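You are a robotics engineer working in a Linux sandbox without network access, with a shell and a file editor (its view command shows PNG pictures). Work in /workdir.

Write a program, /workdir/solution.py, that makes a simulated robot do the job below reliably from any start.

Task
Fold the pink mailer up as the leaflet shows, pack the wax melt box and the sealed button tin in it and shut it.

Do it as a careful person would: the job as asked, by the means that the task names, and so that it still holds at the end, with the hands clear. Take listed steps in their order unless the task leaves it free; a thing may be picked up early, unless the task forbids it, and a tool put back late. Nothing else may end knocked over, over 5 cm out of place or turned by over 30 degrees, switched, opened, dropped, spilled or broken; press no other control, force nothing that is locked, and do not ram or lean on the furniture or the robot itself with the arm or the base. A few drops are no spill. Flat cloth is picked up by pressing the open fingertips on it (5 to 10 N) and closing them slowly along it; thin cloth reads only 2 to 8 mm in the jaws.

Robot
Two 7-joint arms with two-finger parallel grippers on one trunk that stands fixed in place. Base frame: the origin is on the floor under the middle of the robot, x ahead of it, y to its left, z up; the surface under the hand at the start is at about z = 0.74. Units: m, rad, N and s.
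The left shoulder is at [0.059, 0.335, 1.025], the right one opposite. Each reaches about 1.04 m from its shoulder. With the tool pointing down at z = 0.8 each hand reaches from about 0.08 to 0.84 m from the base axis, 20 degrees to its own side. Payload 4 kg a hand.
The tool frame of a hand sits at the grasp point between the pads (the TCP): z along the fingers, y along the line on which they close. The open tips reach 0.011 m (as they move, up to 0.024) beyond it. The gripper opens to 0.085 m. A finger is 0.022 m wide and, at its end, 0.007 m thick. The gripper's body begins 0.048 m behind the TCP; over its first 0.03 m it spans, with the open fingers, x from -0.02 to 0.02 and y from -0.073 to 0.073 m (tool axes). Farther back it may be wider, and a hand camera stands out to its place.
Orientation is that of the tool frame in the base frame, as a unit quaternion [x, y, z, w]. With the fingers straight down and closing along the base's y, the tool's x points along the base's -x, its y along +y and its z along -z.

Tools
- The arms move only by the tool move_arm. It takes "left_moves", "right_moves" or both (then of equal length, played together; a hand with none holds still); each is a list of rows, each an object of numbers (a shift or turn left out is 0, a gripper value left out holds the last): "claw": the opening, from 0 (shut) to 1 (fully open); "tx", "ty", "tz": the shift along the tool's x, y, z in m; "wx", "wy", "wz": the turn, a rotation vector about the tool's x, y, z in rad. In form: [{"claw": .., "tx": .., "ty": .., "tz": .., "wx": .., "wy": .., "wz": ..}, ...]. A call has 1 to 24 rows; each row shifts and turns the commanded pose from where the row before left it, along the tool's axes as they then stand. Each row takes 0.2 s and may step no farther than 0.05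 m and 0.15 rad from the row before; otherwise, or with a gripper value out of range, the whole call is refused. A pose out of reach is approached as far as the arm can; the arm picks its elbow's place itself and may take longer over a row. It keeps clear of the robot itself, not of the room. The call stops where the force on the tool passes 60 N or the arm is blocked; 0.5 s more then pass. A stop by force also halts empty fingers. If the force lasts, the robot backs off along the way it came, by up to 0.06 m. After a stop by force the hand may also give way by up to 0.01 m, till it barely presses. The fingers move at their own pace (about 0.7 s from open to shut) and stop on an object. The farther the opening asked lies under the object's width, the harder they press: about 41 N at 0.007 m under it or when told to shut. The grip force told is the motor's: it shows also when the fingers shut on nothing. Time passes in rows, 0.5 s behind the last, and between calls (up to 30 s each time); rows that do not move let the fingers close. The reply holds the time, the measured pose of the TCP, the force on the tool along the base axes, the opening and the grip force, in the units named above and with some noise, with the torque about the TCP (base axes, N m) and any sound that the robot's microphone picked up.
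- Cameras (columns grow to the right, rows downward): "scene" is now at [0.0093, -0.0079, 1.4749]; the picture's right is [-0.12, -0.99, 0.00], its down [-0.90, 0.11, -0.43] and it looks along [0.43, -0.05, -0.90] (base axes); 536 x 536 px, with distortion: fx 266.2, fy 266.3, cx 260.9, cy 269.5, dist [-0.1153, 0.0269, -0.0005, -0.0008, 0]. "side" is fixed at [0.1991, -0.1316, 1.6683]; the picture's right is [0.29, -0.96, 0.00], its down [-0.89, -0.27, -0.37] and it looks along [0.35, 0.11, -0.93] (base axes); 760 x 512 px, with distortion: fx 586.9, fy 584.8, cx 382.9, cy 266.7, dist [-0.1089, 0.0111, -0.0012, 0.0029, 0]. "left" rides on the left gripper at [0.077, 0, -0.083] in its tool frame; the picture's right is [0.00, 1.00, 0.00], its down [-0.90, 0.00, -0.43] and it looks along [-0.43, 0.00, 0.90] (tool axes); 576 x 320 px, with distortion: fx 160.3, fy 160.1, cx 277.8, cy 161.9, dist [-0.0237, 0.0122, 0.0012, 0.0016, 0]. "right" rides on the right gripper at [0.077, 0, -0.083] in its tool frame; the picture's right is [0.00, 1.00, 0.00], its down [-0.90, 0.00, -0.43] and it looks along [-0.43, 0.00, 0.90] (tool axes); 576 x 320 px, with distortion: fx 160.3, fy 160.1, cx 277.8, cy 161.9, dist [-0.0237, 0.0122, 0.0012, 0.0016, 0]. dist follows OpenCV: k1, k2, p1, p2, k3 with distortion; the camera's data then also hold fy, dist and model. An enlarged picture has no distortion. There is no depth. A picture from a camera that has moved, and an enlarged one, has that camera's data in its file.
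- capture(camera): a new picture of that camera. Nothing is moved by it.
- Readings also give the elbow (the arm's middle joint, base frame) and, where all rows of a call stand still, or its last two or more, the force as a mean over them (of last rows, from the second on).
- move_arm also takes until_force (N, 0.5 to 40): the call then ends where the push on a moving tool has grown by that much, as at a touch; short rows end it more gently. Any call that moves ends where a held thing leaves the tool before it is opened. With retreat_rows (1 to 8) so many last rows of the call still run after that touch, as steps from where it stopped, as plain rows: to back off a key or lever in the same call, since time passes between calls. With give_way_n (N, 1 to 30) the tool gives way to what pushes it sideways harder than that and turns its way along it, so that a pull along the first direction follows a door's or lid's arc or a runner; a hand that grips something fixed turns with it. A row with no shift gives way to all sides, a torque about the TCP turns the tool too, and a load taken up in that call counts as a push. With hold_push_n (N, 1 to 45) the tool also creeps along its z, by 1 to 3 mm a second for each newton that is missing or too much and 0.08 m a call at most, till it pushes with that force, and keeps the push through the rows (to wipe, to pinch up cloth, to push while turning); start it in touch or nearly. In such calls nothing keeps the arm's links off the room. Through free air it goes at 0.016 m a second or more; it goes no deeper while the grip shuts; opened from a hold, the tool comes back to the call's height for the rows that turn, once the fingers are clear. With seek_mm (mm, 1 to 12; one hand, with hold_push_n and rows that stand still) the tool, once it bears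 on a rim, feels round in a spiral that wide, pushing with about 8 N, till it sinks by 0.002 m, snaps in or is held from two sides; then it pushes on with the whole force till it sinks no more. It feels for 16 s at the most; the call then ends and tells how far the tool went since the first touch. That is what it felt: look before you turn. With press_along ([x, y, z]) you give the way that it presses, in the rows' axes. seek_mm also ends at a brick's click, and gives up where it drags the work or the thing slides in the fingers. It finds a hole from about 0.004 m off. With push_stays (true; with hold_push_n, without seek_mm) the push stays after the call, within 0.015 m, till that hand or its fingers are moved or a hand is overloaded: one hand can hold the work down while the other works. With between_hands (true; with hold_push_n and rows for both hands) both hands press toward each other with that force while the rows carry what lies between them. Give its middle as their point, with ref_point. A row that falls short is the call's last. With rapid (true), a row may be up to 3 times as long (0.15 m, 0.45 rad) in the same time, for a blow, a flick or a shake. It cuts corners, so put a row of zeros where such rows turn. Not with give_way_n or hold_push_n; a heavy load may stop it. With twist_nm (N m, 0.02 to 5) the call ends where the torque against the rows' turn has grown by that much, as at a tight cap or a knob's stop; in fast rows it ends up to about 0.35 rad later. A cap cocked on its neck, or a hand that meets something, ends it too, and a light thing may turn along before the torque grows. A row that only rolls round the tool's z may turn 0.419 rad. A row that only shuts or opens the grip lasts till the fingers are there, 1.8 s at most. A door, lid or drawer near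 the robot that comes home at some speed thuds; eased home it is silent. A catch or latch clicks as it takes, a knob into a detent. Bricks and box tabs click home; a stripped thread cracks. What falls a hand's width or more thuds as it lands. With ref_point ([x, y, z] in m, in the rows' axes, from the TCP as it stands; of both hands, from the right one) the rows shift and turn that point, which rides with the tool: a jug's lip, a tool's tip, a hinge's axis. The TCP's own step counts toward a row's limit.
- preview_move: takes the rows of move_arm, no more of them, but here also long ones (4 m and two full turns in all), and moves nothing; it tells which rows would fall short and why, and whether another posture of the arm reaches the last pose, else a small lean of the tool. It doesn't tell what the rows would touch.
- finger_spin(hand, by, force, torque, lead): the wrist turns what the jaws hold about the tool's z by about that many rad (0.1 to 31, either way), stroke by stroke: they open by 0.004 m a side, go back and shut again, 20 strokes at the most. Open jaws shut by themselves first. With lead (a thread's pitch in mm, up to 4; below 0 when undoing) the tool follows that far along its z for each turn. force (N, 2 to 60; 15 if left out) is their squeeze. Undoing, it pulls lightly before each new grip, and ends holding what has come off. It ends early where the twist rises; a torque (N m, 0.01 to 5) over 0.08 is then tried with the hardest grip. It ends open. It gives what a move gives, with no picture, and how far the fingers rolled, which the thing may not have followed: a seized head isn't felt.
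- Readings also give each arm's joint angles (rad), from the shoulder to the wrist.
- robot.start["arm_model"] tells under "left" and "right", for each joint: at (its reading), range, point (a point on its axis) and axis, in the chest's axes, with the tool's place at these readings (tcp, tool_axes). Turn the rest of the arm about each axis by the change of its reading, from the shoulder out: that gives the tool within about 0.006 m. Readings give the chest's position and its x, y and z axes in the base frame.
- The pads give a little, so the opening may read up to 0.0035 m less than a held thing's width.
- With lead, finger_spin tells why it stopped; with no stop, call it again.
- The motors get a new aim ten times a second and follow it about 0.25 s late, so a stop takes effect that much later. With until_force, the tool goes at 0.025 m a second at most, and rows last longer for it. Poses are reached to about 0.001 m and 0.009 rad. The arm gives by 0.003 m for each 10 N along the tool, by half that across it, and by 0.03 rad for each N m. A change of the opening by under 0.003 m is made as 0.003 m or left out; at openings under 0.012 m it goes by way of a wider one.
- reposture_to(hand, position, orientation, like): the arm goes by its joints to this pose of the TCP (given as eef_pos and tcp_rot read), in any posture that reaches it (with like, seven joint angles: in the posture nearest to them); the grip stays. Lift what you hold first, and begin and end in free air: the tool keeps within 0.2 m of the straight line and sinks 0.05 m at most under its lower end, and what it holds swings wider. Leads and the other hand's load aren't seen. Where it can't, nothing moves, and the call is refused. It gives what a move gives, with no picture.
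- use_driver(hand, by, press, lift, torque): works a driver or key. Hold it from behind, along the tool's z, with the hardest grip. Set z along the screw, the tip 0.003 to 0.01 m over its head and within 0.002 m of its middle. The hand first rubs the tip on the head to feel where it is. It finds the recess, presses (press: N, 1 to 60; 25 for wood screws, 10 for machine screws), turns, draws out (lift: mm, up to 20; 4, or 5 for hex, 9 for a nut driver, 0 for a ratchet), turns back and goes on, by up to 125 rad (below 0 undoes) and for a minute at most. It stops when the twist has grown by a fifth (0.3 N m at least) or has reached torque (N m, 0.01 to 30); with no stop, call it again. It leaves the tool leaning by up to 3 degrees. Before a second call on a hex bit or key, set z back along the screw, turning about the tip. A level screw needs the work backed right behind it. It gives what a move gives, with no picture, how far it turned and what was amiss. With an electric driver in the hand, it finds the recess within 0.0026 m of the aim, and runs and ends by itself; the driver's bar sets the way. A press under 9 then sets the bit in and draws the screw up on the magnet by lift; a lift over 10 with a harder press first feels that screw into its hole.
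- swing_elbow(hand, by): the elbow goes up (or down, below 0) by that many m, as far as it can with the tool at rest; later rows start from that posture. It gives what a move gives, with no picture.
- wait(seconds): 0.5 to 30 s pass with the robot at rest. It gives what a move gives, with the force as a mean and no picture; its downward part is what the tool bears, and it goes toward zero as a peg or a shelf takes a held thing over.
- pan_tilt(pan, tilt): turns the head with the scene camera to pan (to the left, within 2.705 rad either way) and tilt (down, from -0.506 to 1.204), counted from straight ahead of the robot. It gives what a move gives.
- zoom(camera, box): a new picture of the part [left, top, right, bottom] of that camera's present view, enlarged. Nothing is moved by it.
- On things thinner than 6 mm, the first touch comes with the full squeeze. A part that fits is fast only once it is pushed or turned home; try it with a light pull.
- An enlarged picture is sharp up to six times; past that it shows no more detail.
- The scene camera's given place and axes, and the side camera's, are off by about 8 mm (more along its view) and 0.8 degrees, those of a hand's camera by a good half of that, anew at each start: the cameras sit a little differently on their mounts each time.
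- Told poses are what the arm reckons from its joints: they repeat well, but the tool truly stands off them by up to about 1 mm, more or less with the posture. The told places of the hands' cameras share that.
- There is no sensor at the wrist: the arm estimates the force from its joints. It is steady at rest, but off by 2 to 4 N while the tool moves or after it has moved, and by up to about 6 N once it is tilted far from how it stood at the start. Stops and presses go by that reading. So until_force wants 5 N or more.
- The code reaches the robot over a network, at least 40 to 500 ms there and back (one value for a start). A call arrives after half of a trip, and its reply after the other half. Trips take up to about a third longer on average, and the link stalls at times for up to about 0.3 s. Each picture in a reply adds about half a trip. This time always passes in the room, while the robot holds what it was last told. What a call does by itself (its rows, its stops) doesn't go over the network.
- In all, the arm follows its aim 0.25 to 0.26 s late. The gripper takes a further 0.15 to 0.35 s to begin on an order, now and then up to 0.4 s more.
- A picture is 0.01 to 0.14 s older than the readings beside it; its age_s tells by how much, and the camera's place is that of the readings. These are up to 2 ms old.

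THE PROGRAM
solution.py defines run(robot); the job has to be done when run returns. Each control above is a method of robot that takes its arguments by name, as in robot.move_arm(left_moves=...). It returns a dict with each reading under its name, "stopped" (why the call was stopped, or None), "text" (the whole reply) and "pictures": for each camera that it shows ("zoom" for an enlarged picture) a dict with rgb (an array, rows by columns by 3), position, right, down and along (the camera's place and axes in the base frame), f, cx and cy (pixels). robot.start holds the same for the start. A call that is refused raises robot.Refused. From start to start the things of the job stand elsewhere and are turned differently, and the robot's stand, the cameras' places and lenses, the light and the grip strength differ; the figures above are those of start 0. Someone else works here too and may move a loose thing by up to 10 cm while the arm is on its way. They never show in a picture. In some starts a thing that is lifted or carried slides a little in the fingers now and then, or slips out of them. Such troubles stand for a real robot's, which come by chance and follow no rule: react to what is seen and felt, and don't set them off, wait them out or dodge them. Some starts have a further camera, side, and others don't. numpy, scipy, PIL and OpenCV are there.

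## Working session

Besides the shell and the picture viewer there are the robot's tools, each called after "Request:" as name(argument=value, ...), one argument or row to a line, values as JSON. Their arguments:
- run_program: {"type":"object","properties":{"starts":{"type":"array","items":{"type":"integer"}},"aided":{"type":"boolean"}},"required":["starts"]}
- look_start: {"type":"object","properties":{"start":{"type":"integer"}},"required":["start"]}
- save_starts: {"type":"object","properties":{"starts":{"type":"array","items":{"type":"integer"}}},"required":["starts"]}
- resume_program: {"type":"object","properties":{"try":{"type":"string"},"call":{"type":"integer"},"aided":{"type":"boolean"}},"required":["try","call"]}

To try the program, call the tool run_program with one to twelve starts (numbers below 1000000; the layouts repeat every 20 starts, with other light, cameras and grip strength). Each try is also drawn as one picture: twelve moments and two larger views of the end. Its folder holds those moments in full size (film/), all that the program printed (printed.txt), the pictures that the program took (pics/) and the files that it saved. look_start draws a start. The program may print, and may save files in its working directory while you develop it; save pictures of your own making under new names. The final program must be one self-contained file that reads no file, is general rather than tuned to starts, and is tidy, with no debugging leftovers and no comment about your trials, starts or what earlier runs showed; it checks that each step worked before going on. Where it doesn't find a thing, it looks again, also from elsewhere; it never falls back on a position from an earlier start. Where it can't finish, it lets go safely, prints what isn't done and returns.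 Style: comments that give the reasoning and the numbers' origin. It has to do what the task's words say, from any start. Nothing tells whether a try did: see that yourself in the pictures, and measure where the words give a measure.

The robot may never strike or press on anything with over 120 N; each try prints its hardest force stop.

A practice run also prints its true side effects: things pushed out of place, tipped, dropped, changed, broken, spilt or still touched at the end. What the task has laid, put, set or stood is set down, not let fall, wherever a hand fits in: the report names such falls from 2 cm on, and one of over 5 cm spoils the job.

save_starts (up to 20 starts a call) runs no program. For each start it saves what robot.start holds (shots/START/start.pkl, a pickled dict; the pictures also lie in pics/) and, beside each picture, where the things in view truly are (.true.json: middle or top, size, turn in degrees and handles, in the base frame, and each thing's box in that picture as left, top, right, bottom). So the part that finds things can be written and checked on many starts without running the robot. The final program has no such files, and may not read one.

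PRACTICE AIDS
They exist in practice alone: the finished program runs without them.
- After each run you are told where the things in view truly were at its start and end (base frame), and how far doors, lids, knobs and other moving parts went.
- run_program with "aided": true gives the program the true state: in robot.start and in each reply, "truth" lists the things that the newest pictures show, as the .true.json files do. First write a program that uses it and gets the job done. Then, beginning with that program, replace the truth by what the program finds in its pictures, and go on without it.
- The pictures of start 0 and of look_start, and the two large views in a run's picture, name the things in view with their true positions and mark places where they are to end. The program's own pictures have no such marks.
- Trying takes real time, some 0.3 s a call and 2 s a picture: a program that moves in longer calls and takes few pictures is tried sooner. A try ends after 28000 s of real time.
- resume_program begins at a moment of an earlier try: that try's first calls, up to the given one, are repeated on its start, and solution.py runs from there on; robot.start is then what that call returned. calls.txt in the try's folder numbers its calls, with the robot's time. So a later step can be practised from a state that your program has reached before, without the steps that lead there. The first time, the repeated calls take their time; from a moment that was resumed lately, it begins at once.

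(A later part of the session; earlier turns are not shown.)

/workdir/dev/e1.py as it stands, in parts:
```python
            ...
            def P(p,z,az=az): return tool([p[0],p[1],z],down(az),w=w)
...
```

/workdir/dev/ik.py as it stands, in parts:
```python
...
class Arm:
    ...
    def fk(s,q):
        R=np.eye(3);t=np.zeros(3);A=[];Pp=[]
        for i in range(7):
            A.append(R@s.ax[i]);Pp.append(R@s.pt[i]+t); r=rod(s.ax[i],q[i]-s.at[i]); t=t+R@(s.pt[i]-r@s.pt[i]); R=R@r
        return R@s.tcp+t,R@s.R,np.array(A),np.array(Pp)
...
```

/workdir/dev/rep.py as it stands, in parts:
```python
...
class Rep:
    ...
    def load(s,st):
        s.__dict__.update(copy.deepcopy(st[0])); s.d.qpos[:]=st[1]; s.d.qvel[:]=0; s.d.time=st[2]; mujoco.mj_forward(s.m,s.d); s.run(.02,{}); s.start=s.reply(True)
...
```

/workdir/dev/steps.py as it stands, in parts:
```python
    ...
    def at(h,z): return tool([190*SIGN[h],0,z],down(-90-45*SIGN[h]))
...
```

```bash
cd /workdir && cat dev/rep.py; cat dev/t2.py; cat dev/v3.py; cat dev/summ.py
```

```text
"""my own rough model of mailer + two floating hands, built from measurements"""
import numpy as np, mujoco, cv2, pickle, copy
from scipy.spatial.transform import Rotation as Rot
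from ik import Arm
TH=2.7
def rect(x0,x1,y0,y1): return [(x0,y0),(x1,y0),(x1,y1),(x0,y1)]
def mir(ps,sx=1,sy=1): return [[(x*sx,y*sy) for x,y in p] for p in ps]
P={'base':(None,(0,0),None,0,[rect(-83.5,83.5,-52.6,52.6)]+[q for s in(-1,1) for q in mir([rect(88.5,93.3,-52.6,52.6),rect(83.5,88.5,-52.6,-38),rect(83.5,88.5,-16,16),rect(83.5,88.5,38,52.6)],s)]),
 'front wall':('base',(0,-52.6),(-1,0),180,[rect(-90,-11,-117.5,-52.6),rect(11,90,-117.5,-52.6),rect(-11,11,-106.5,-52.6)]),
 'back wall':('base',(0,52.6),(1,0),180,[rect(-90,90,52.6,117.6)]),
 'lid':('back wall',(0,117.6),(1,0),164,[rect(-82,82,117.6,218.9)]),
 'tuck flap':('lid',(0,218.9),(1,0),153,[[(-76.5,218.9),(76.5,218.9),(76.5,258),(72,269),(60,277),(-60,277),(-72,269),(-76.5,258)]])}
EAR=[(89.9,55.8),(133,55.8),(137,59),(137,100),(113,115),(89.9,116.3)]
for n,s in(('left',-1),('right',1)):
    P[n+' front ear']=('front wall',(s*89.9,-85.8),(0,-s),61,mir([EAR],s,-1)); P[n+' back ear']=('back wall',(s*89.9,85.8),(0,-s),61,mir([EAR],s))
    P[n+' outer wall']=('base',(s*93.3,0),(0,-s),105,mir([[(93.3,-51),(99,-53),(158.3,-53),(158.3,53),(99,53),(93.3,51)]],s))
    P[n+' wall top']=(n+' outer wall',(s*158.3,0),(0,-s),98,mir([rect(158.3,165,-49,49)],s))
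    P[n+' inner wall']=(n+' wall top',(s*165,0),(0,-s),98,mir([[(165,-49),(227,-46.5),(227,46.5),(165,49)]]+[[(227,c-10),(230,c-8),(230,c+8),(227,c+10)] for c in(-27,27)],s))
    P[n+' lid wing']=('lid',(s*82,166.8),(0,-s),93,mir([[(82,120),(100,125),(112,135),(136,165),(136,193),(82,213)]],s))
def f(v): return ' '.join('%.5f'%x for x in v)
def mm(*v): return f(np.array(v)/1000)
def hand(h):
    def link(n,a,b,t,w):
        a=np.array(a,float);b=np.array(b,float);d=b-a;L=np.hypot(*d);c=(a+b)/2
        return f'<geom name="{h}.{n}" class="h" type="box" pos="{mm(0,*c)}" size="{mm(w,t/2,L/2+t/3)}" euler="{-np.arctan2(d[0],d[1])} 0 0"/>'
    x=f'<body name="{h}" gravcomp="1"><freejoint name="{h}"/><inertial pos="0 0 0" mass="2" diaginertia=".03 .03 .03"/>'
    x+=f'<geom name="{h}.body" class="h" type="cylinder" pos="{mm(0,0,-108)}" size="{mm(39,33)}"/><geom name="{h}.palm" class="h" type="box" pos="{mm(0,0,-78)}" size="{mm(30,32,14)}"/>'
    x+=f'<geom name="{h}.wrist" class="h" type="capsule" fromto="{mm(0,0,-180,0,0,-310)}" size=".044" rgba=".8 .8 .8 1"/><geom name="{h}.vis" class="h" type="box" pos="{mm(58,0,-160)}" size="{mm(16,47,16)}" rgba=".8 .8 .8 1"/>'
    x+=f'<geom name="{h}.cam" class="h" type="box" pos="{mm(82,0,-94)}" size="{mm(14,14,12)}" euler="0 -.44 0"/><geom name="{h}.stalk" class="h" type="capsule" fromto="{mm(35,0,-100,80,0,-95)}" size=".005"/>'
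    for k,e in(('a',0),('b',np.pi)):
        x+=f'<body euler="0 0 {e}" pos="{mm(0,0,-138.4)}" gravcomp="1"><body pos="{mm(0,30.6,54.9)}" gravcomp="1"><joint name="{h}{k}o" class="f"/>'+link(k+'drv',(0,0),(31.5,-4.1),13,12)+link(k+'cpl',(31.5,-4.1),(37.6,43.5),12,13.5)+'</body>'
        x+=f'<body pos="{mm(0,13.2,60.9)}" gravcomp="1"><joint name="{h}{k}" class="f"/>'+link(k+'link',(0,0),(37,44),11,19.5)
        x+=f'<body pos="{mm(0,37,44)}" gravcomp="1"><joint name="{h}{k}f" class="f"/><geom name="{h}.{k}fol" class="h" type="mesh" mesh="fol"/><geom name="{h}.{k}pad" class="h" type="box" pos="{mm(0,-4.4,25.75)}" size="{mm(11,3.1,18.75)}" rgba=".4 .4 .4 1"/></body></body></body>'
    return x+'</body>'
def build(mu_t,mu_c,mu_f,items):
    A='<mesh name="fol" vertex="%s"/>'%' '.join(mm(s*w,y,z) for s in(-1,1) for y,z,w in((-4,-4,12.5),(-4,37,11),(4.8,36.5,11),(5,12,11),(9,5,12.5),(22,-4,12.5),(21,-11,12.5)))
    A=A.replace('XX','')
    A='<mesh name="fol" vertex="%s"/>'%' '.join(mm(s*w,y,z) for s in(-1,1) for y,z,w in((-4,8,11),(-4,37,11),(3.5,36.5,11),(5,34,11),(5,8,11)))
    A+='<mesh name="fol2" vertex="%s"/>'%' '.join(mm(s*w,y,z) for s in(-1,1) for y,z,w in((-4,-4,12.5),(-4,10,11),(5,12,11),(22,-4,12.5),(21,-11,12.5)))
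    def body(n):
        nonlocal A
        par,piv,ax,L,polys=P[n]; pp=P[par][1] if par else (0,0)
        x=f'<body name="{n}" pos="{mm(piv[0]-pp[0],piv[1]-pp[1],0)}">'+(f'<joint name="{n}" axis="{ax[0]} {ax[1]} 0" damping="{L*6e-5}" armature="2e-5"/>' if par else '<freejoint name="base"/>')
        for i,p in enumerate(polys):
            A+=f'<mesh name="{n}{i}" vertex="%s"/>'%' '.join(mm(u-piv[0],v-piv[1],z) for u,v in p for z in(-TH/2,TH/2))
            x+=f'<geom name="{n}#{i}" type="mesh" mesh="{n}{i}" density="165" friction="{mu_c}" rgba=".9 .5 .55 1"/>'
        return x+''.join(body(k) for k in P if P[k][0]==n)+'</body>'
    B=body('base'); H=''
    for h in('left','right'):
        t=hand(h)
        for k in'ab': t=t.replace(f'<geom name="{h}.{k}fol"',f'<geom name="{h}.{k}heel" class="h" type="mesh" mesh="fol2"/><geom name="{h}.{k}fol"')
        H+=t
    I='<body name="wax melt box"><freejoint name="wax"/><geom name="wax#" type="box" size=".039 .018 .0085" mass=".04" friction=".5" rgba=".5 .2 .7 1"/></body><body name="sealed button tin"><freejoint name="tin"/><geom name="tin#" type="cylinder" size=".024 .0085" mass=".04" friction=".5" rgba=".1 .6 .6 1"/></body>'
    E=''.join(f'<joint joint1="{h}{k}o" joint2="{h}{k}" solref=".003 1" solimp=".99 .999 .001"/><joint joint1="{h}{k}f" joint2="{h}{k}" polycoef="0 -1 0 0 0" solref=".003 1" solimp=".99 .999 .001"/>' for h in('left','right') for k in'ab')+''.join(f'<joint joint1="{h}a" joint2="{h}b" solref=".003 1" solimp=".99 .999 .001"/>' for h in('left','right'))
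    U=''.join(f'<position name="{h}" joint="{h}a" kp="50" kv="1.5" forcerange="-4.6 4.6"/>' for h in('left','right'))
    x=f'''<mujoco><compiler angle="radian"/><option timestep=".001" integrator="implicitfast" cone="elliptic" impratio="10"/>
<default><geom solref=".003 1" solimp=".97 .995 .001"/><default class="h"><geom friction="{mu_f}" rgba=".2 .2 .2 1" mass=".02" contype="2" conaffinity="1"/></default><default class="f"><joint axis="1 0 0" armature=".003" damping=".05"/></default></default>
<asset>{A}</asset><worldbody><geom name="table" type="plane" size="2 2 1" pos="0 0 .74" friction="{mu_t}" priority="1" rgba=".5 .65 .8 1"/>{B}{H}{I}</worldbody><equality>{E}</equality><actuator>{U}</actuator></mujoco>'''
    m=mujoco.MjModel.from_xml_string(x)
        n=m.geom(g).name
        if n.startswith('left.'): m.geom_contype[g]=2; m.geom_conaffinity[g]=5
        if n.startswith('right.'): m.geom_contype[g]=4; m.geom_conaffinity[g]=3
        gs=[g for g in range(m.ngeom) if m.geom_bodyid[g]==b]
        if gs: m.body_contype[b]=np.bitwise_or.reduce(m.geom_contype[gs]); m.body_conaffinity[b]=np.bitwise_or.reduce(m.geom_conaffinity[gs])
    return m
Q0=np.arctan2(37,44)
def q_of(w): return Q0-np.arcsin(np.clip((w*500-5.7)/57.5,-1,1))
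def w_of(q): return (57.5*np.sin(Q0-q)+5.7)/500
class Refused(Exception): pass
class Rep:
    Refused=Refused
    def __init__(s,xy=(.43,0),yaw=-90,ang={},k=.25/180,keep=.54,y=3,mu_t=.3,mu_c=.4,mu_f=.75,log=True):
        s.m=m=build(mu_t,mu_c,mu_f,0); s.d=d=mujoco.MjData(m); s.keep=keep; s.y=np.radians(y); s.log=log
        s.N=[n for n in P if n!='base']; s.ja=np.array([m.joint(n).qposadr[0] for n in s.N])
        for n in s.N: m.jnt_stiffness[m.joint(n).id]=k*P[n][3]; a=m.joint(n).dofadr[0]; m.dof_frictionloss[a]=k*P[n][3]*s.y; m.dof_solimp[a,:2]=.999,.9999
        s.rest=np.radians([ang.get(n,0) for n in s.N]); s.E=np.abs(s.rest)*(1-keep)/keep; s.dir=np.sign(s.rest); s.held=np.zeros(len(s.N))
        d.qpos[s.ja]=s.rest
        d.joint('base').qpos[:]=[*xy,.74+TH/2000,np.cos(np.radians(yaw/2)),0,0,np.sin(np.radians(yaw/2))]
        d.joint('wax').qpos[:3]=[.64,.25,.7485]; d.joint('tin').qpos[:3]=[.62,-.27,.7485]
        R=np.diag([-1.,1,-1]); s.cmd={'left':[np.array([.43,.27,1.05]),R],'right':[np.array([.45,-.27,1.05]),R]}; s.claw={'left':1.,'right':1.}; s.w={'left':.085,'right':.085}
        for h in s.cmd: d.joint(h).qpos[:]=[*s.cmd[h][0],0,0,1,0]
        s.arm={h:Arm(h) for h in s.cmd}; [(s.arm[h].track(*s.cmd[h],n=20),s.arm[h].note()) for h in s.cmd]; s.F={h:np.zeros(3) for h in s.cmd}; s.stay={}; s.con={}; s.frames=[]; s.film=None
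        mujoco.mj_forward(m,d); s.run(.2,{}); s.start=s.reply(True)
    def save(s): return copy.deepcopy({k:v for k,v in s.__dict__.items() if k not in('m','d')}),s.d.qpos.copy(),s.d.time
    def load(s,st):
        s.__dict__.update(copy.deepcopy(st[0])); s.d.qpos[:]=st[1]; s.d.qvel[:]=0; s.d.time=st[2]; mujoco.mj_forward(s.m,s.d); s.run(.02,{}); s.start=s.reply(True)
    def run(s,T,tg,until=None):
        m,d=s.m,s.d; n=max(1,int(round(T/.004))); c0={h:list(s.cmd[h]) for h in tg}
        dw={h:Rot.from_matrix(c0[h][1].T@tg[h][1]).as_rotvec() for h in tg}
        Rs={h:c0[h][1]@Rot.from_rotvec(np.outer(np.arange(1,n+1)/n,dw[h])).as_matrix() for h in tg}
        for i in range(n):
            for j,h in enumerate(('left','right')):
                v=np.zeros(3)
                if h in tg: s.cmd[h]=[c0[h][0]+(tg[h][0]-c0[h][0])*(i+1)/n,Rs[h][i]]; v=(tg[h][0]-c0[h][0])/T
                b=d.body(h); R=b.xmat.reshape(3,3); e=s.cmd[h][0]-b.xpos; q=d.joint(h).qvel
                E=s.cmd[h][1]@R.T; er=np.array([E[2,1]-E[1,2],E[0,2]-E[2,0],E[1,0]-E[0,1]])/2
                F=1900*e+130*(v-q[:3]); s.F[h]=.9*s.F[h]-.1*F
                d.xfrc_applied[b.id]=[*F,*(33*er-2*(R@q[3:]-(s.cmd[h][1]@dw[h]/T if h in tg else 0)))]
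                s.w[h]+=np.clip(s.claw[h]*.085-(.007 if s.claw[h]==0 else 0)-s.w[h],-.0005,.0005); d.ctrl[j]=q_of(s.w[h])
            th=d.qpos[s.ja]; s.E=np.maximum(s.E,(1-s.keep)*np.abs(th)+s.y); s.rest=np.clip(s.rest,th-s.E,th+s.E); m.qpos_spring[s.ja]=s.rest
            mujoco.mj_step(m,d,4)
            if s.log and i%5==0: s.contacts()
            if s.film and d.time>=s.film[0]: s.film[0]+=s.film[1]; s.snap()
            for h in tg:
                if np.linalg.norm(s.F[h])>60: return 'force'
                if until and h in until[1]:
                    u=tg[h][0]-c0[h][0]
                    if np.linalg.norm(u)>1e-6 and -(s.F[h]-until[1][h])@u/np.linalg.norm(u)>until[0]: return 'the push grew by as much as was asked'
    def contacts(s):
        m,d=s.m,s.d; F=np.zeros(6); acc={}
        for i in range(d.ncon):
            a,b=sorted((m.geom(d.contact[i].geom1).name.split('#')[0],m.geom(d.contact[i].geom2).name.split('#')[0]),key=lambda n:'.' not in n)
            if '.' not in a and 'table' in(a,b): continue
            mujoco.mj_contactForce(m,d,i,F); acc[a,b]=acc.get((a,b),0)+F[0]
        for k,v in acc.items(): s.con[k]=max(s.con.get(k,0),v)
    def report(s,lim=.4):
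        sh=lambda n:n.replace('right','R').replace('left','L').replace(' wall','').replace('front ear','fe').replace('back ear','be').replace('lid wing','wing').replace('tuck','').replace(' ','')
        o=', '.join(f'{sh(a)}-{sh(b)} {v:.0f}' for (a,b),v in sorted(s.con.items()) if v>lim and not(s.quiet and '.' not in a and not any(q in a+b for q in('lid','flap'))) and not(b=='front wall' and 'pad' in a and v>35)); s.con={}
        print('    C:',o,*[f'[{h}{n}]' for h in s.arm if (n:=s.arm[h].note())]); print('    A:',', '.join(f'{sh(n)} {np.degrees(s.d.qpos[a]):.0f}/{np.degrees(r):.0f}' for n,a,r in zip(s.N,s.ja,s.rest) if max(abs(s.d.qpos[a]),abs(r))>.03 and not(s.quiet and any(q in n for q in('ear','outer','inner','top')))),'| base',np.round(s.d.body('base').xpos*1000,1),np.round(Rot.from_matrix(s.d.body('base').xmat.reshape(3,3)).as_euler('ZYX',degrees=True),1))
    def reply(s,truth=False,stopped=None):
        d=s.d; r=dict(stopped=stopped,text='',time_s=d.time,pictures={})
        for h in s.cmd:
            r[h+'_eef_pos']=d.body(h).xpos.copy(); r[h+'_tcp_rot']=d.body(h).xquat[[1,2,3,0]].copy(); r[h+'_ft_force']=s.F[h].copy(); r[h+'_opening']=max(0,w_of(d.joint(h+'a').qpos[0]))
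        if truth:
            R=d.body('base').xmat.reshape(3,3)
            r['truth']=[dict(name='pink mailer',centre=d.body('base').xpos.copy(),yaw=np.degrees(np.arctan2(R[1,0],R[0,0])))]+[dict(name='pink mailer '+n,now=round(float(np.degrees(d.qpos[a])),1),pivot=d.body(n).xpos.copy()) for n,a in zip(s.N,s.ja)]
            for n in('wax melt box','sealed button tin'):
                R=d.body(n).xmat.reshape(3,3); r['truth'].append(dict(name=n,centre=d.body(n).xpos.copy(),yaw=np.degrees(np.arctan2(R[1,0],R[0,0]))))
        return r
    def capture(s,**k): s.run(.1,{}); return s.reply(True)
    zoom=capture
    def wait(s,seconds): s.run(seconds,{}); return s.reply()
    def move_arm(s,left_moves=None,right_moves=None,until_force=None,hold_push_n=None,push_stays=False,press_along=None):
        rows={h:r for h,r in(('left',left_moves),('right',right_moves)) if r}; st=None; F0={h:s.F[h].copy() for h in rows}
        if hold_push_n:
            for _ in range(200):
                tg={}
                for h in rows:
                    u=s.cmd[h][1]@np.array(press_along or[0,0,1.]); miss=hold_push_n+s.F[h]@u; tg[h]=(s.cmd[h][0]+u*np.clip(miss*1e-4,-.001,.001),s.cmd[h][1])
                s.run(.04,tg)
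                if abs(miss)<1: break
        for i in range(len(next(iter(rows.values())))):
            tg={}; T=.2
            for h in rows:
                r=rows[h][i]; t=np.array([r.get(k,0) for k in('tx','ty','tz')]); w=np.array([r.get(k,0) for k in('wx','wy','wz')])
                if np.linalg.norm(t)>.0501 or np.linalg.norm(w)>(.1501 if np.hypot(*w[:2])+np.linalg.norm(t)>1e-7 else .42): raise Refused('row too long')
                if 'claw' in r:
                    if not t.any() and not w.any(): T=max(T,.2+abs(r['claw']-s.claw[h])*.7)
                    s.claw[h]=r['claw']
                tg[h]=(s.cmd[h][0]+s.cmd[h][1]@t,s.cmd[h][1]@Rot.from_rotvec(w).as_matrix())
                if s.log: s.arm[h].track(*tg[h])
                if until_force: T=max(T,np.linalg.norm(t)/.025)
            st=s.run(T,tg,(until_force,F0) if until_force else None)
            if st:
                for h in rows: s.cmd[h]=[s.d.body(h).xpos.copy(),s.d.body(h).xmat.reshape(3,3).copy()]
                break
        s.run(.25,{}); return s.reply(stopped=st)
    def view(s,az,el,at=(0,10,60),span=440,W=300,H=250):
        m,d=s.m,s.d; az,el=np.radians([az,el]); M=Rot.from_euler('z',-90,degrees=True).as_matrix()
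        u=M@np.array([np.cos(el)*np.cos(az),np.cos(el)*np.sin(az),np.sin(el)]); c=np.array([*d.body('base').xpos[:2],.74])+M@np.array(at)/1000
        r=np.cross([0,0,1],u); r/=np.linalg.norm(r); v=np.cross(u,r); D=1.5; o=c+u*D
        X,Y=np.meshgrid((np.arange(W)-W/2)*span/W/1000,(H/2-np.arange(H))*span/W/1000)
        vec=(-u*D+X[...,None]*r+Y[...,None]*v).reshape(-1,3); vec/=np.linalg.norm(vec,axis=1)[:,None]
        g=np.zeros(W*H,np.int32); t=np.zeros(W*H); nr=np.zeros(W*H*3)
        gi=np.zeros(1,np.int32); ni=np.zeros(3)
        for i in range(W*H): mujoco.mj_ray(m,d,o,vec[i],None,1,-1,gi,ni); g[i]=gi[0]; nr[3*i:3*i+3]=ni
        sh=.55+.45*np.abs(nr.reshape(-1,3)@(u*.6+v*.64+r*.48)); im=(m.geom_rgba[g,:3]*sh[:,None]*255+20).clip(0,255).reshape(H,W,3)
        b=m.geom_bodyid[g].reshape(H,W); im[(b!=np.roll(b,1,0))|(b!=np.roll(b,1,1))]*=.45
        return im[:,:,::-1].astype(np.uint8).copy()
    cam=dict(az=-40,el=25); pics=True; quiet=False
    def snap(s,**k):
        im=s.view(**{**s.cam,**k}); cv2.putText(im,'%.1f'%s.d.time,(4,14),0,.45,(255,255,255)); s.frames.append(im)
    def sheet(s,name='dev/v.png',cols=4):
        fr=s.frames+[s.frames[0]*0]*(-len(s.frames)%cols); cv2.imwrite(name,np.vstack([np.hstack(fr[i:i+cols]) for i in range(0,len(fr),cols)])); s.frames=[]
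import sys,pickle; sys.path.insert(0,'dev')
from rep import Rep
for f in('core','steps'): exec(open(f'dev/{f}.py').read())
def load(n,**k):
    r=Rep(**k); st,cmd,w,F=pickle.load(open(f'dev/s_{n}.pkl','rb')); r.load(st); b=Bot(r); b.cmd,b.w,b.F=cmd,w,F; return r,b
def save(n): pickle.dump((r.save(),b.cmd,b.w,b.F),open(f'dev/s_{n}.pkl','wb'))
exec(sys.argv[1])
import pickle,time,sys
for f in('core','vis'): exec(open(f'dev/{f}.py').read())
rows=[]
for s in(3,9,12,18):
    D=pickle.load(open(f'runs/033_start{s}/data.pkl','rb')); ims=[]
    hv=[d for d in D if d[0].startswith('hover')]
    for name,ds in(('wax melt box',[D[1],hv[0],hv[1]]),('sealed button tin',[D[1],hv[4],hv[5]])):
        for tag,cam,r in ds:
            v=View(list(r['pictures'].values())[0],np.zeros(6)); t=[t for t in r['truth'] if t['name']==name] or t; c=np.array(t[0]['centre'])*1000; uv=v.project(c); k=int(max(12,70*v.f[0]/np.linalg.norm(c-v.origin)))
            ims.append(cv2.resize(cv2.getRectSubPix(v.rgb,(2*k,2*k),tuple(map(float,uv))),(200,200),interpolation=cv2.INTER_CUBIC))
    rows.append(np.hstack(ims))
cv2.imwrite('dev/v.png',np.vstack(rows)[:,:,::-1])
import pickle,json,glob
import numpy as np, cv2
ims=[]
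for s in range(20):
    st=pickle.load(open(f'shots/{s}/start.pkl','rb'))
    th={}
    for f in glob.glob(f'shots/{s}/pics/*.true.json'):
        for t in json.load(open(f))['things']: th[t['name']]=t
    m=th['pink mailer']
    print(s,list(st['pictures']),'M',m['centre'],m['size'],m['yaw'],'in',th['pink mailer inside']['size'])
    for n in ['wax melt box','sealed button tin']:
        t=th.get(n); print('     ',n,t and (t['centre'],t['size'],t['yaw']))
    print('      ',[n for n in th if not n.startswith('pink mailer') and n not in ('wax melt box','sealed button tin')], st['left_eef_pos'],st['right_eef_pos'],st['head pan, tilt'],st['chest position'])
    ims.append(st['pictures']['scene']['rgb'][60:360,60:476])
for k in range(2):
    M=np.vstack([np.hstack(ims[k*10+r*4:k*10+r*4+4]+[np.zeros_like(ims[0])]*0) for r in range(2)])
rows=[np.hstack(ims[r*4:r*4+4]) for r in range(5)]
cv2.imwrite('dev/m_scene.png',np.vstack(rows)[:,:,::-1])
```

```bash
cd /workdir && cat dev/top.py; cat dev/mont.py; cat dev/cam.py; python3 - <<'E'
import pickle,json,glob,numpy as np
for s in range(20):
    th={}
    for f in glob.glob(f'shots/{s}/pics/*.true.json'):
        for t in json.load(open(f))['things']: th[t['name']]=t
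    m=th['pink mailer']; o=f"{s:2} M {np.round(np.array(m['centre'][:2])*1000)} {m['yaw']:.0f}"
    for n in ['wax melt box','sealed button tin']:
        t=th.get(n); o+=f" | {n[:3]} "+(f"{np.round(np.array(t['centre'][:2])*1000)} {t['yaw']:.0f}" if t else 'none')
    print(o,[n for n in th if not n.startswith('pink mailer') and n not in ('wax melt box','sealed button tin')])
E
```

```text
import pickle,sys; sys.path.insert(0,'dev')
from cam import *
S=420
Y,X=np.meshgrid(np.arange(0.55,-0.5,-1/S),np.arange(0.95,0.15,-1/S))
P=np.stack([X,Y,X*0+0.74],-1); ims=[]
for s in range(20):
    p=pickle.load(open(f'shots/{s}/start.pkl','rb'))['pictures']['scene']
    uv=project(p,P).astype('f4'); im=cv2.remap(p['rgb'],uv[...,0],uv[...,1],cv2.INTER_CUBIC)
    for x in (0.3,0.5,0.7): cv2.line(im,(0,int((0.95-x)*S)),(500,int((0.95-x)*S)),(255,255,0),1)
    cv2.line(im,(int(0.55*S),0),(int(0.55*S),500),(255,255,0),1)
    cv2.putText(im,str(s),(5,25),0,0.9,(255,0,0),2); ims.append(im)
cv2.imwrite('dev/v.png',np.vstack([np.hstack(ims[r*4:r*4+4]) for r in range(5)])[:,:,::-1])
"""mont.py RUN CAM [first last] : crops round the mailer of a run's pictures"""
import sys,glob,json,cv2,numpy as np
sys.path.insert(0,'/workdir/dev'); from cam import project
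run=sorted(glob.glob(f'/workdir/runs/{sys.argv[1]}*'))[-1]; fs=sorted(glob.glob(f'{run}/pics/*_{sys.argv[2]}.png'))
sl=eval('np.s_['+sys.argv[3]+']') if len(sys.argv)>3 else np.s_[:]
fs=fs[sl] if isinstance(sl,slice) else [fs[i] for i in sl]; S=int(sys.argv[4]) if len(sys.argv)>4 else 320; out=[]
for f in fs:
    im=cv2.imread(f); j=json.load(open(f[:-3]+'json'))
    if sys.argv[2] in('side','scene'):
        u=project(j,np.array([.45,-.03,.8])); r=int(j['f']*.27 if sys.argv[2]=='side' else j['f']*.35); im=cv2.getRectSubPix(im,(2*r,2*r),tuple(map(float,u)))
    im=cv2.resize(im,(S,int(S*im.shape[0]/im.shape[1])),interpolation=cv2.INTER_AREA); cv2.putText(im,f.split('/')[-1][:3],(3,14),0,.5,(0,255,255),1); out.append(im)
c=max(1,min(len(out),1300//S)); H=max(o.shape[0] for o in out); out=[np.pad(o,((0,H-o.shape[0]),(0,0),(0,0))) for o in out]; out+=[out[0]*0]*(-len(out)%c)
cv2.imwrite('/workdir/dev/v.png',np.vstack([np.hstack(out[i:i+c]) for i in range(0,len(out),c)]))
import numpy as np, cv2
def project(p,P):
    d=P-np.array(p['position']); z=d@np.array(p['along']); z=np.maximum(z,1e-3)
    x=d@np.array(p['right'])/z; y=d@np.array(p['down'])/z
    k=p.get('dist')
    if k is not None:
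        r2=np.minimum(x*x+y*y,4); g=1+k[0]*r2+k[1]*r2*r2
        x,y=x*g+2*k[2]*x*y+k[3]*(r2+2*x*x),y*g+k[2]*(r2+2*y*y)+2*k[3]*x*y
    return np.stack([x*p['f']+p['cx'],y*p.get('fy',p['f'])+p['cy']],-1)
 0 M [445. -39.] -104 | wax [638. 145.] -112 | sea [ 599. -323.] -141 []
 1 M [338. -14.] -67 | wax [642. 285.] -62 | sea [ 590. -238.] -53 ['blue daisy blotter', 'brass v letter']
 2 M [449.  51.] -105 | wax [614. 274.] 165 | sea [ 666. -204.] -160 []
 3 M [ 534. -122.] -59 | wax [531. 214.] -172 | sea [ 631. -386.] 19 ['brass v letter', 'corrugated card layer']
 4 M [476.  83.] -75 | wax [698. 323.] 172 | sea [ 749. -236.] -143 ['corrugated card layer', 'ribbed drying rack', 'blue daisy blotter', 'pink viola blotter', 'brass k letter', 'brass v letter']
 5 M [ 453. -127.] -40 | wax [513. 176.] -124 | sea [ 731. -321.] -84 []
 6 M [438.  30.] -75 | wax [508. 250.] -140 | sea [ 485. -260.] 30 ['blue daisy blotter', 'corrugated card layer', 'ribbed drying rack', 'pink viola blotter']
 7 M [403.  38.] -83 | wax [443. 327.] 121 | sea [ 580. -164.] 47 []
 8 M [386.  97.] -95 | wax [577. 315.] 28 | sea [ 571. -136.] -112 []
 9 M [468. -27.] 39 | wax [608. 234.] 159 | sea [ 584. -243.] -40 []
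10 M [393.   3.] -94 | wax [561. 257.] 96 | sea [ 651. -193.] -8 ['blue daisy blotter', 'corrugated card layer', 'ribbed drying rack']
11 M [416.  26.] -70 | wax [667. 277.] 98 | sea [ 635. -232.] -180 []
12 M [364. -53.] -56 | wax [627. 231.] 97 | sea [ 611. -244.] -10 []
13 M [371. -53.] -114 | wax [560. 224.] -100 | sea [ 518. -306.] 82 ['brass v letter', 'brass diamond ornament']
14 M [467.  28.] -98 | wax [659. 204.] 14 | sea [ 675. -217.] 119 ['corrugated card layer', 'pink viola blotter', 'ribbed drying rack']
15 M [528.  31.] -115 | wax [720. 203.] -75 | sea [ 621. -288.] 56 ['corrugated card layer', 'blue daisy blotter', 'ribbed drying rack', 'pink viola blotter']
16 M [390.  67.] -102 | wax [455. 369.] 107 | sea [ 501. -154.] 51 ['corrugated card layer', 'blue daisy blotter']
17 M [437.  87.] -67 | wax [661. 339.] -176 | sea [ 482. -255.] -166 []
18 M [457.  15.] -83 | wax [660. 242.] -19 | sea [ 617. -223.] -36 ['blue daisy blotter', 'corrugated card layer']
19 M [409.  27.] -87 | wax [651. 190.] -160 | sea [ 527. -171.] -35 []
```

```bash
cd /workdir && python3 dev/top.py && python3 -c "
import cv2; im=cv2.imread('dev/v.png'); print(im.shape)"
```

```text
(1680, 1764, 3)
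```

View /workdir/dev/v.png

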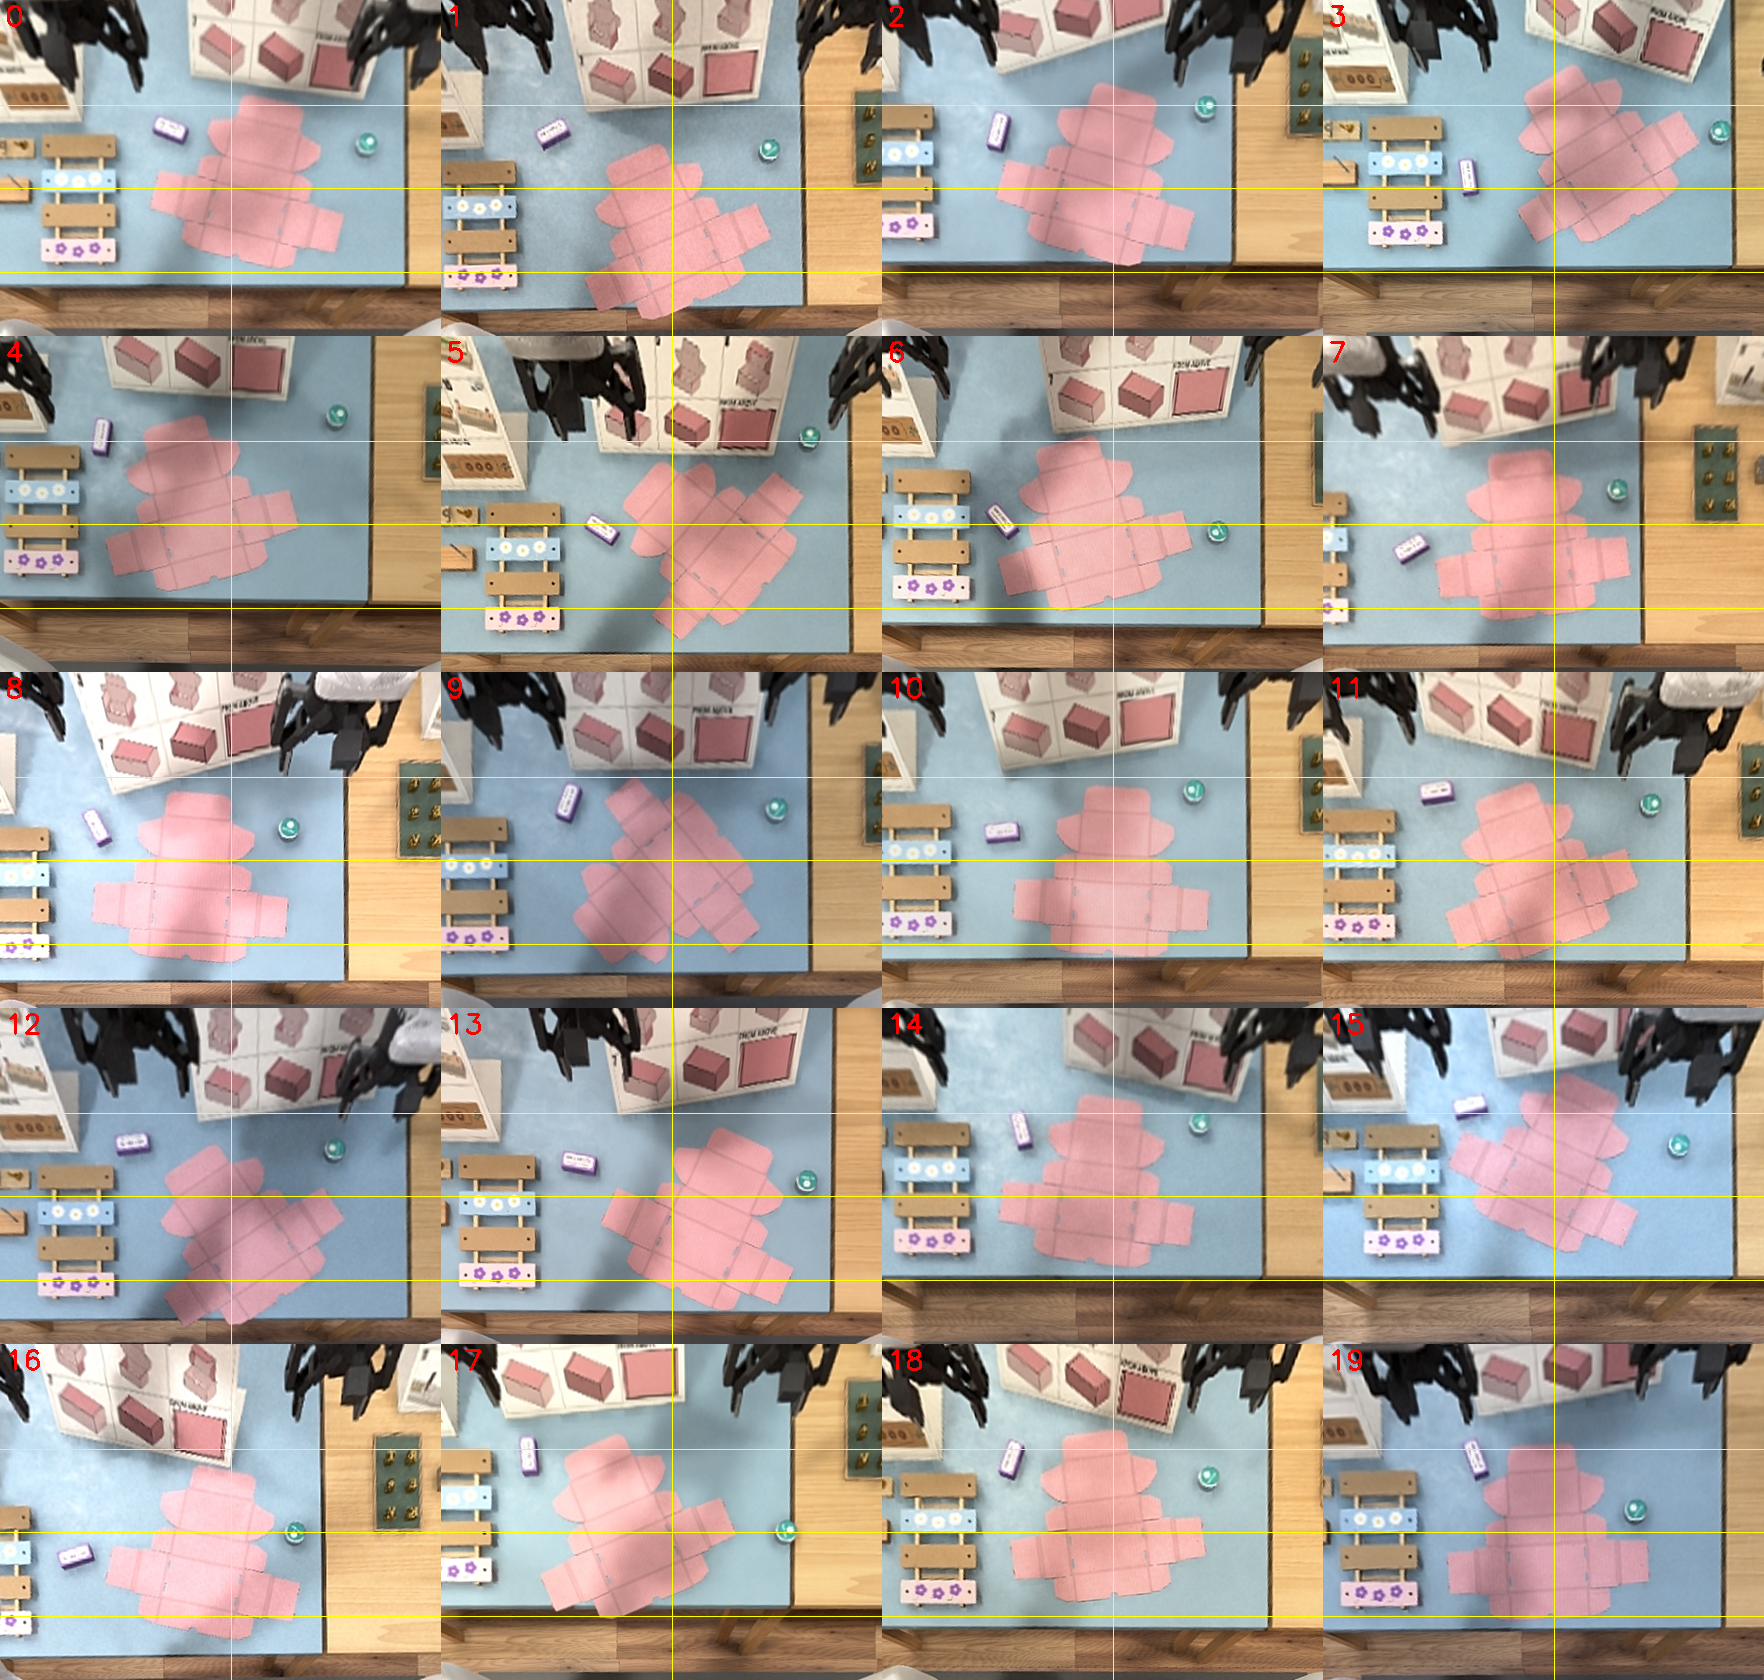

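```bash
cd /workdir && python3 - <<'E'
import pickle,json,glob,numpy as np
for s in (1,3,4,13,17):
    th={}
    for f in glob.glob(f'shots/{s}/pics/*.true.json'):
        for t in json.load(open(f))['things']: th[t['name']]=t
    print(s,[(n[:12],th[n]['centre'],th[n]['size']) for n in th if 'brass' in n or 'tin' in n or 'rack' in n or 'viola' in n][:4])
import sys; sys.path.insert(0,'dev')
from ik import *
a=Arm('left'); print(a.lim.tolist())
q=a.at.copy()
for j4 in (2.53,2.4,2.3):
    q[3]=j4; p,R,A,P=a.fk(q); print(j4,np.linalg.norm(P[5]-P[1]), 'tcp-wrist',np.linalg.norm(p-P[5]), P[1])
D=pickle.load(open('runs/033_start3/data.pkl','rb')); r=D[1][2]; print(r['text'][:1500]); print({k:(v.shape if hasattr(v,'shape') else v) for k,v in r['pictures']['zoom'].items()})
E
tail -5 runs/032_start0/calls.txt; grep -n -i preview runs/*/calls.txt | head -3
```

```text
1 [('sealed butto', [0.59, -0.238, 0.748], [0.048, 0.048, 0.017]), ('brass v lett', [0.54, -0.477, 0.754], [0.019, 0.024, 0.021])]
3 [('sealed butto', [0.631, -0.386, 0.748], [0.048, 0.048, 0.017]), ('brass v lett', [0.64, -0.577, 0.754], [0.019, 0.024, 0.021])]
4 [('sealed butto', [0.749, -0.236, 0.748], [0.048, 0.048, 0.017]), ('ribbed dryin', [0.521, 0.462, 0.746], [0.114, 0.312, 0.012]), ('pink viola b', [0.396, 0.462, 0.754], [0.176, 0.054, 0.003]), ('brass k lett', [0.64, -0.527, 0.754], [0.021, 0.024, 0.021])]
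13 [('sealed butto', [0.518, -0.306, 0.748], [0.048, 0.048, 0.017]), ('brass v lett', [0.54, -0.527, 0.754], [0.019, 0.024, 0.021]), ('brass diamon', [0.606, -0.527, 0.754], [0.014, 0.024, 0.021])]
17 [('sealed butto', [0.482, -0.255, 0.748], [0.048, 0.048, 0.017])]
[[-3.05433, 3.05433], [-2.19911, 2.19911], [-3.05433, 3.05433], [0.03491, 2.53073], [-3.05433, 3.05433], [-2.04204, 2.04204], [-3.05433, 3.05433]]
2.53 0.23990312435058006 tcp-wrist 0.30950042003202516 [0.0588 0.3352 1.025 ]
2.4 0.28062482855430465 tcp-wrist 0.3095004200320253 [0.0588 0.3352 1.025 ]
2.3 0.3119951319733789 tcp-wrist 0.3095004200320253 [0.0588 0.3352 1.025 ]
1.87 times; it has an f, cx and cy of its own
{'position': (3,), 'right': (3,), 'down': (3,), 'along': (3,), 'f': 540.9, 'cx': 258.9, 'cy': 318.3, 'age_s': 0.107, 'rgb': (536, 536, 3)}
219 444.2 s move_arm
220 444.6 s capture
221 447.6 s move_arm
222 453.4 s wait
223 453.8 s capture
```

Request:
save_starts(
  starts=[20,21,22,23,24,25,26,27,28,29,30,31,32,33,34,35,36,37,38,39],
)

```text
shots/20: start.pkl, pics/000_scene.true.json, pics/000_right.true.json, pics/000_left.true.json, pics/000_side.true.json
shots/21: start.pkl, pics/000_scene.true.json, pics/000_right.true.json, pics/000_left.true.json, pics/000_side.true.json
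shots/22: start.pkl, pics/000_scene.true.json, pics/000_right.true.json, pics/000_left.true.json, pics/000_side.true.json
shots/23: start.pkl, pics/000_scene.true.json, pics/000_right.true.json, pics/000_left.true.json, pics/000_side.true.json
shots/24: start.pkl, pics/000_scene.true.json, pics/000_right.true.json, pics/000_left.true.json, pics/000_side.true.json
shots/25: start.pkl, pics/000_scene.true.json, pics/000_right.true.json, pics/000_left.true.json, pics/000_side.true.json
shots/26: start.pkl, pics/000_scene.true.json, pics/000_right.true.json, pics/000_left.true.json, pics/000_side.true.json
shots/27: start.pkl, pics/000_scene.true.json, pics/000_right.true.json, pics/000_left.true.json, pics/000_side.true.json
shots/28: start.pkl, pics/000_scene.true.json, pics/000_right.true.json, pics/000_left.true.json, pics/000_side.true.json
shots/29: start.pkl, pics/000_scene.true.json, pics/000_right.true.json, pics/000_left.true.json, pics/000_side.true.json
shots/30: start.pkl, pics/000_scene.true.json, pics/000_right.true.json, pics/000_left.true.json, pics/000_side.true.json
shots/31: start.pkl, pics/000_scene.true.json, pics/000_right.true.json, pics/000_left.true.json, pics/000_side.true.json
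shots/32: start.pkl, pics/000_scene.true.json, pics/000_right.true.json, pics/000_left.true.json, pics/000_side.true.json
shots/33: start.pkl, pics/000_scene.true.json, pics/000_right.true.json, pics/000_left.true.json, pics/000_side.true.json
shots/34: start.pkl, pics/000_scene.true.json, pics/000_right.true.json, pics/000_left.true.json, pics/000_side.true.json
shots/35: start.pkl, pics/000_scene.true.json, pics/000_right.true.json, pics/000_left.true.json, pics/000_side.true.json
shots/36: start.pkl, pics/000_scene.true.json, pics/000_right.true.json, pics/000_left.true.json, pics/000_side.true.json
shots/37: start.pkl, pics/000_scene.true.json, pics/000_right.true.json, pics/000_left.true.json, pics/000_side.true.json
shots/38: start.pkl, pics/000_scene.true.json, pics/000_right.true.json, pics/000_left.true.json, pics/000_side.true.json
shots/39: start.pkl, pics/000_scene.true.json, pics/000_right.true.json, pics/000_left.true.json, pics/000_side.true.json
```

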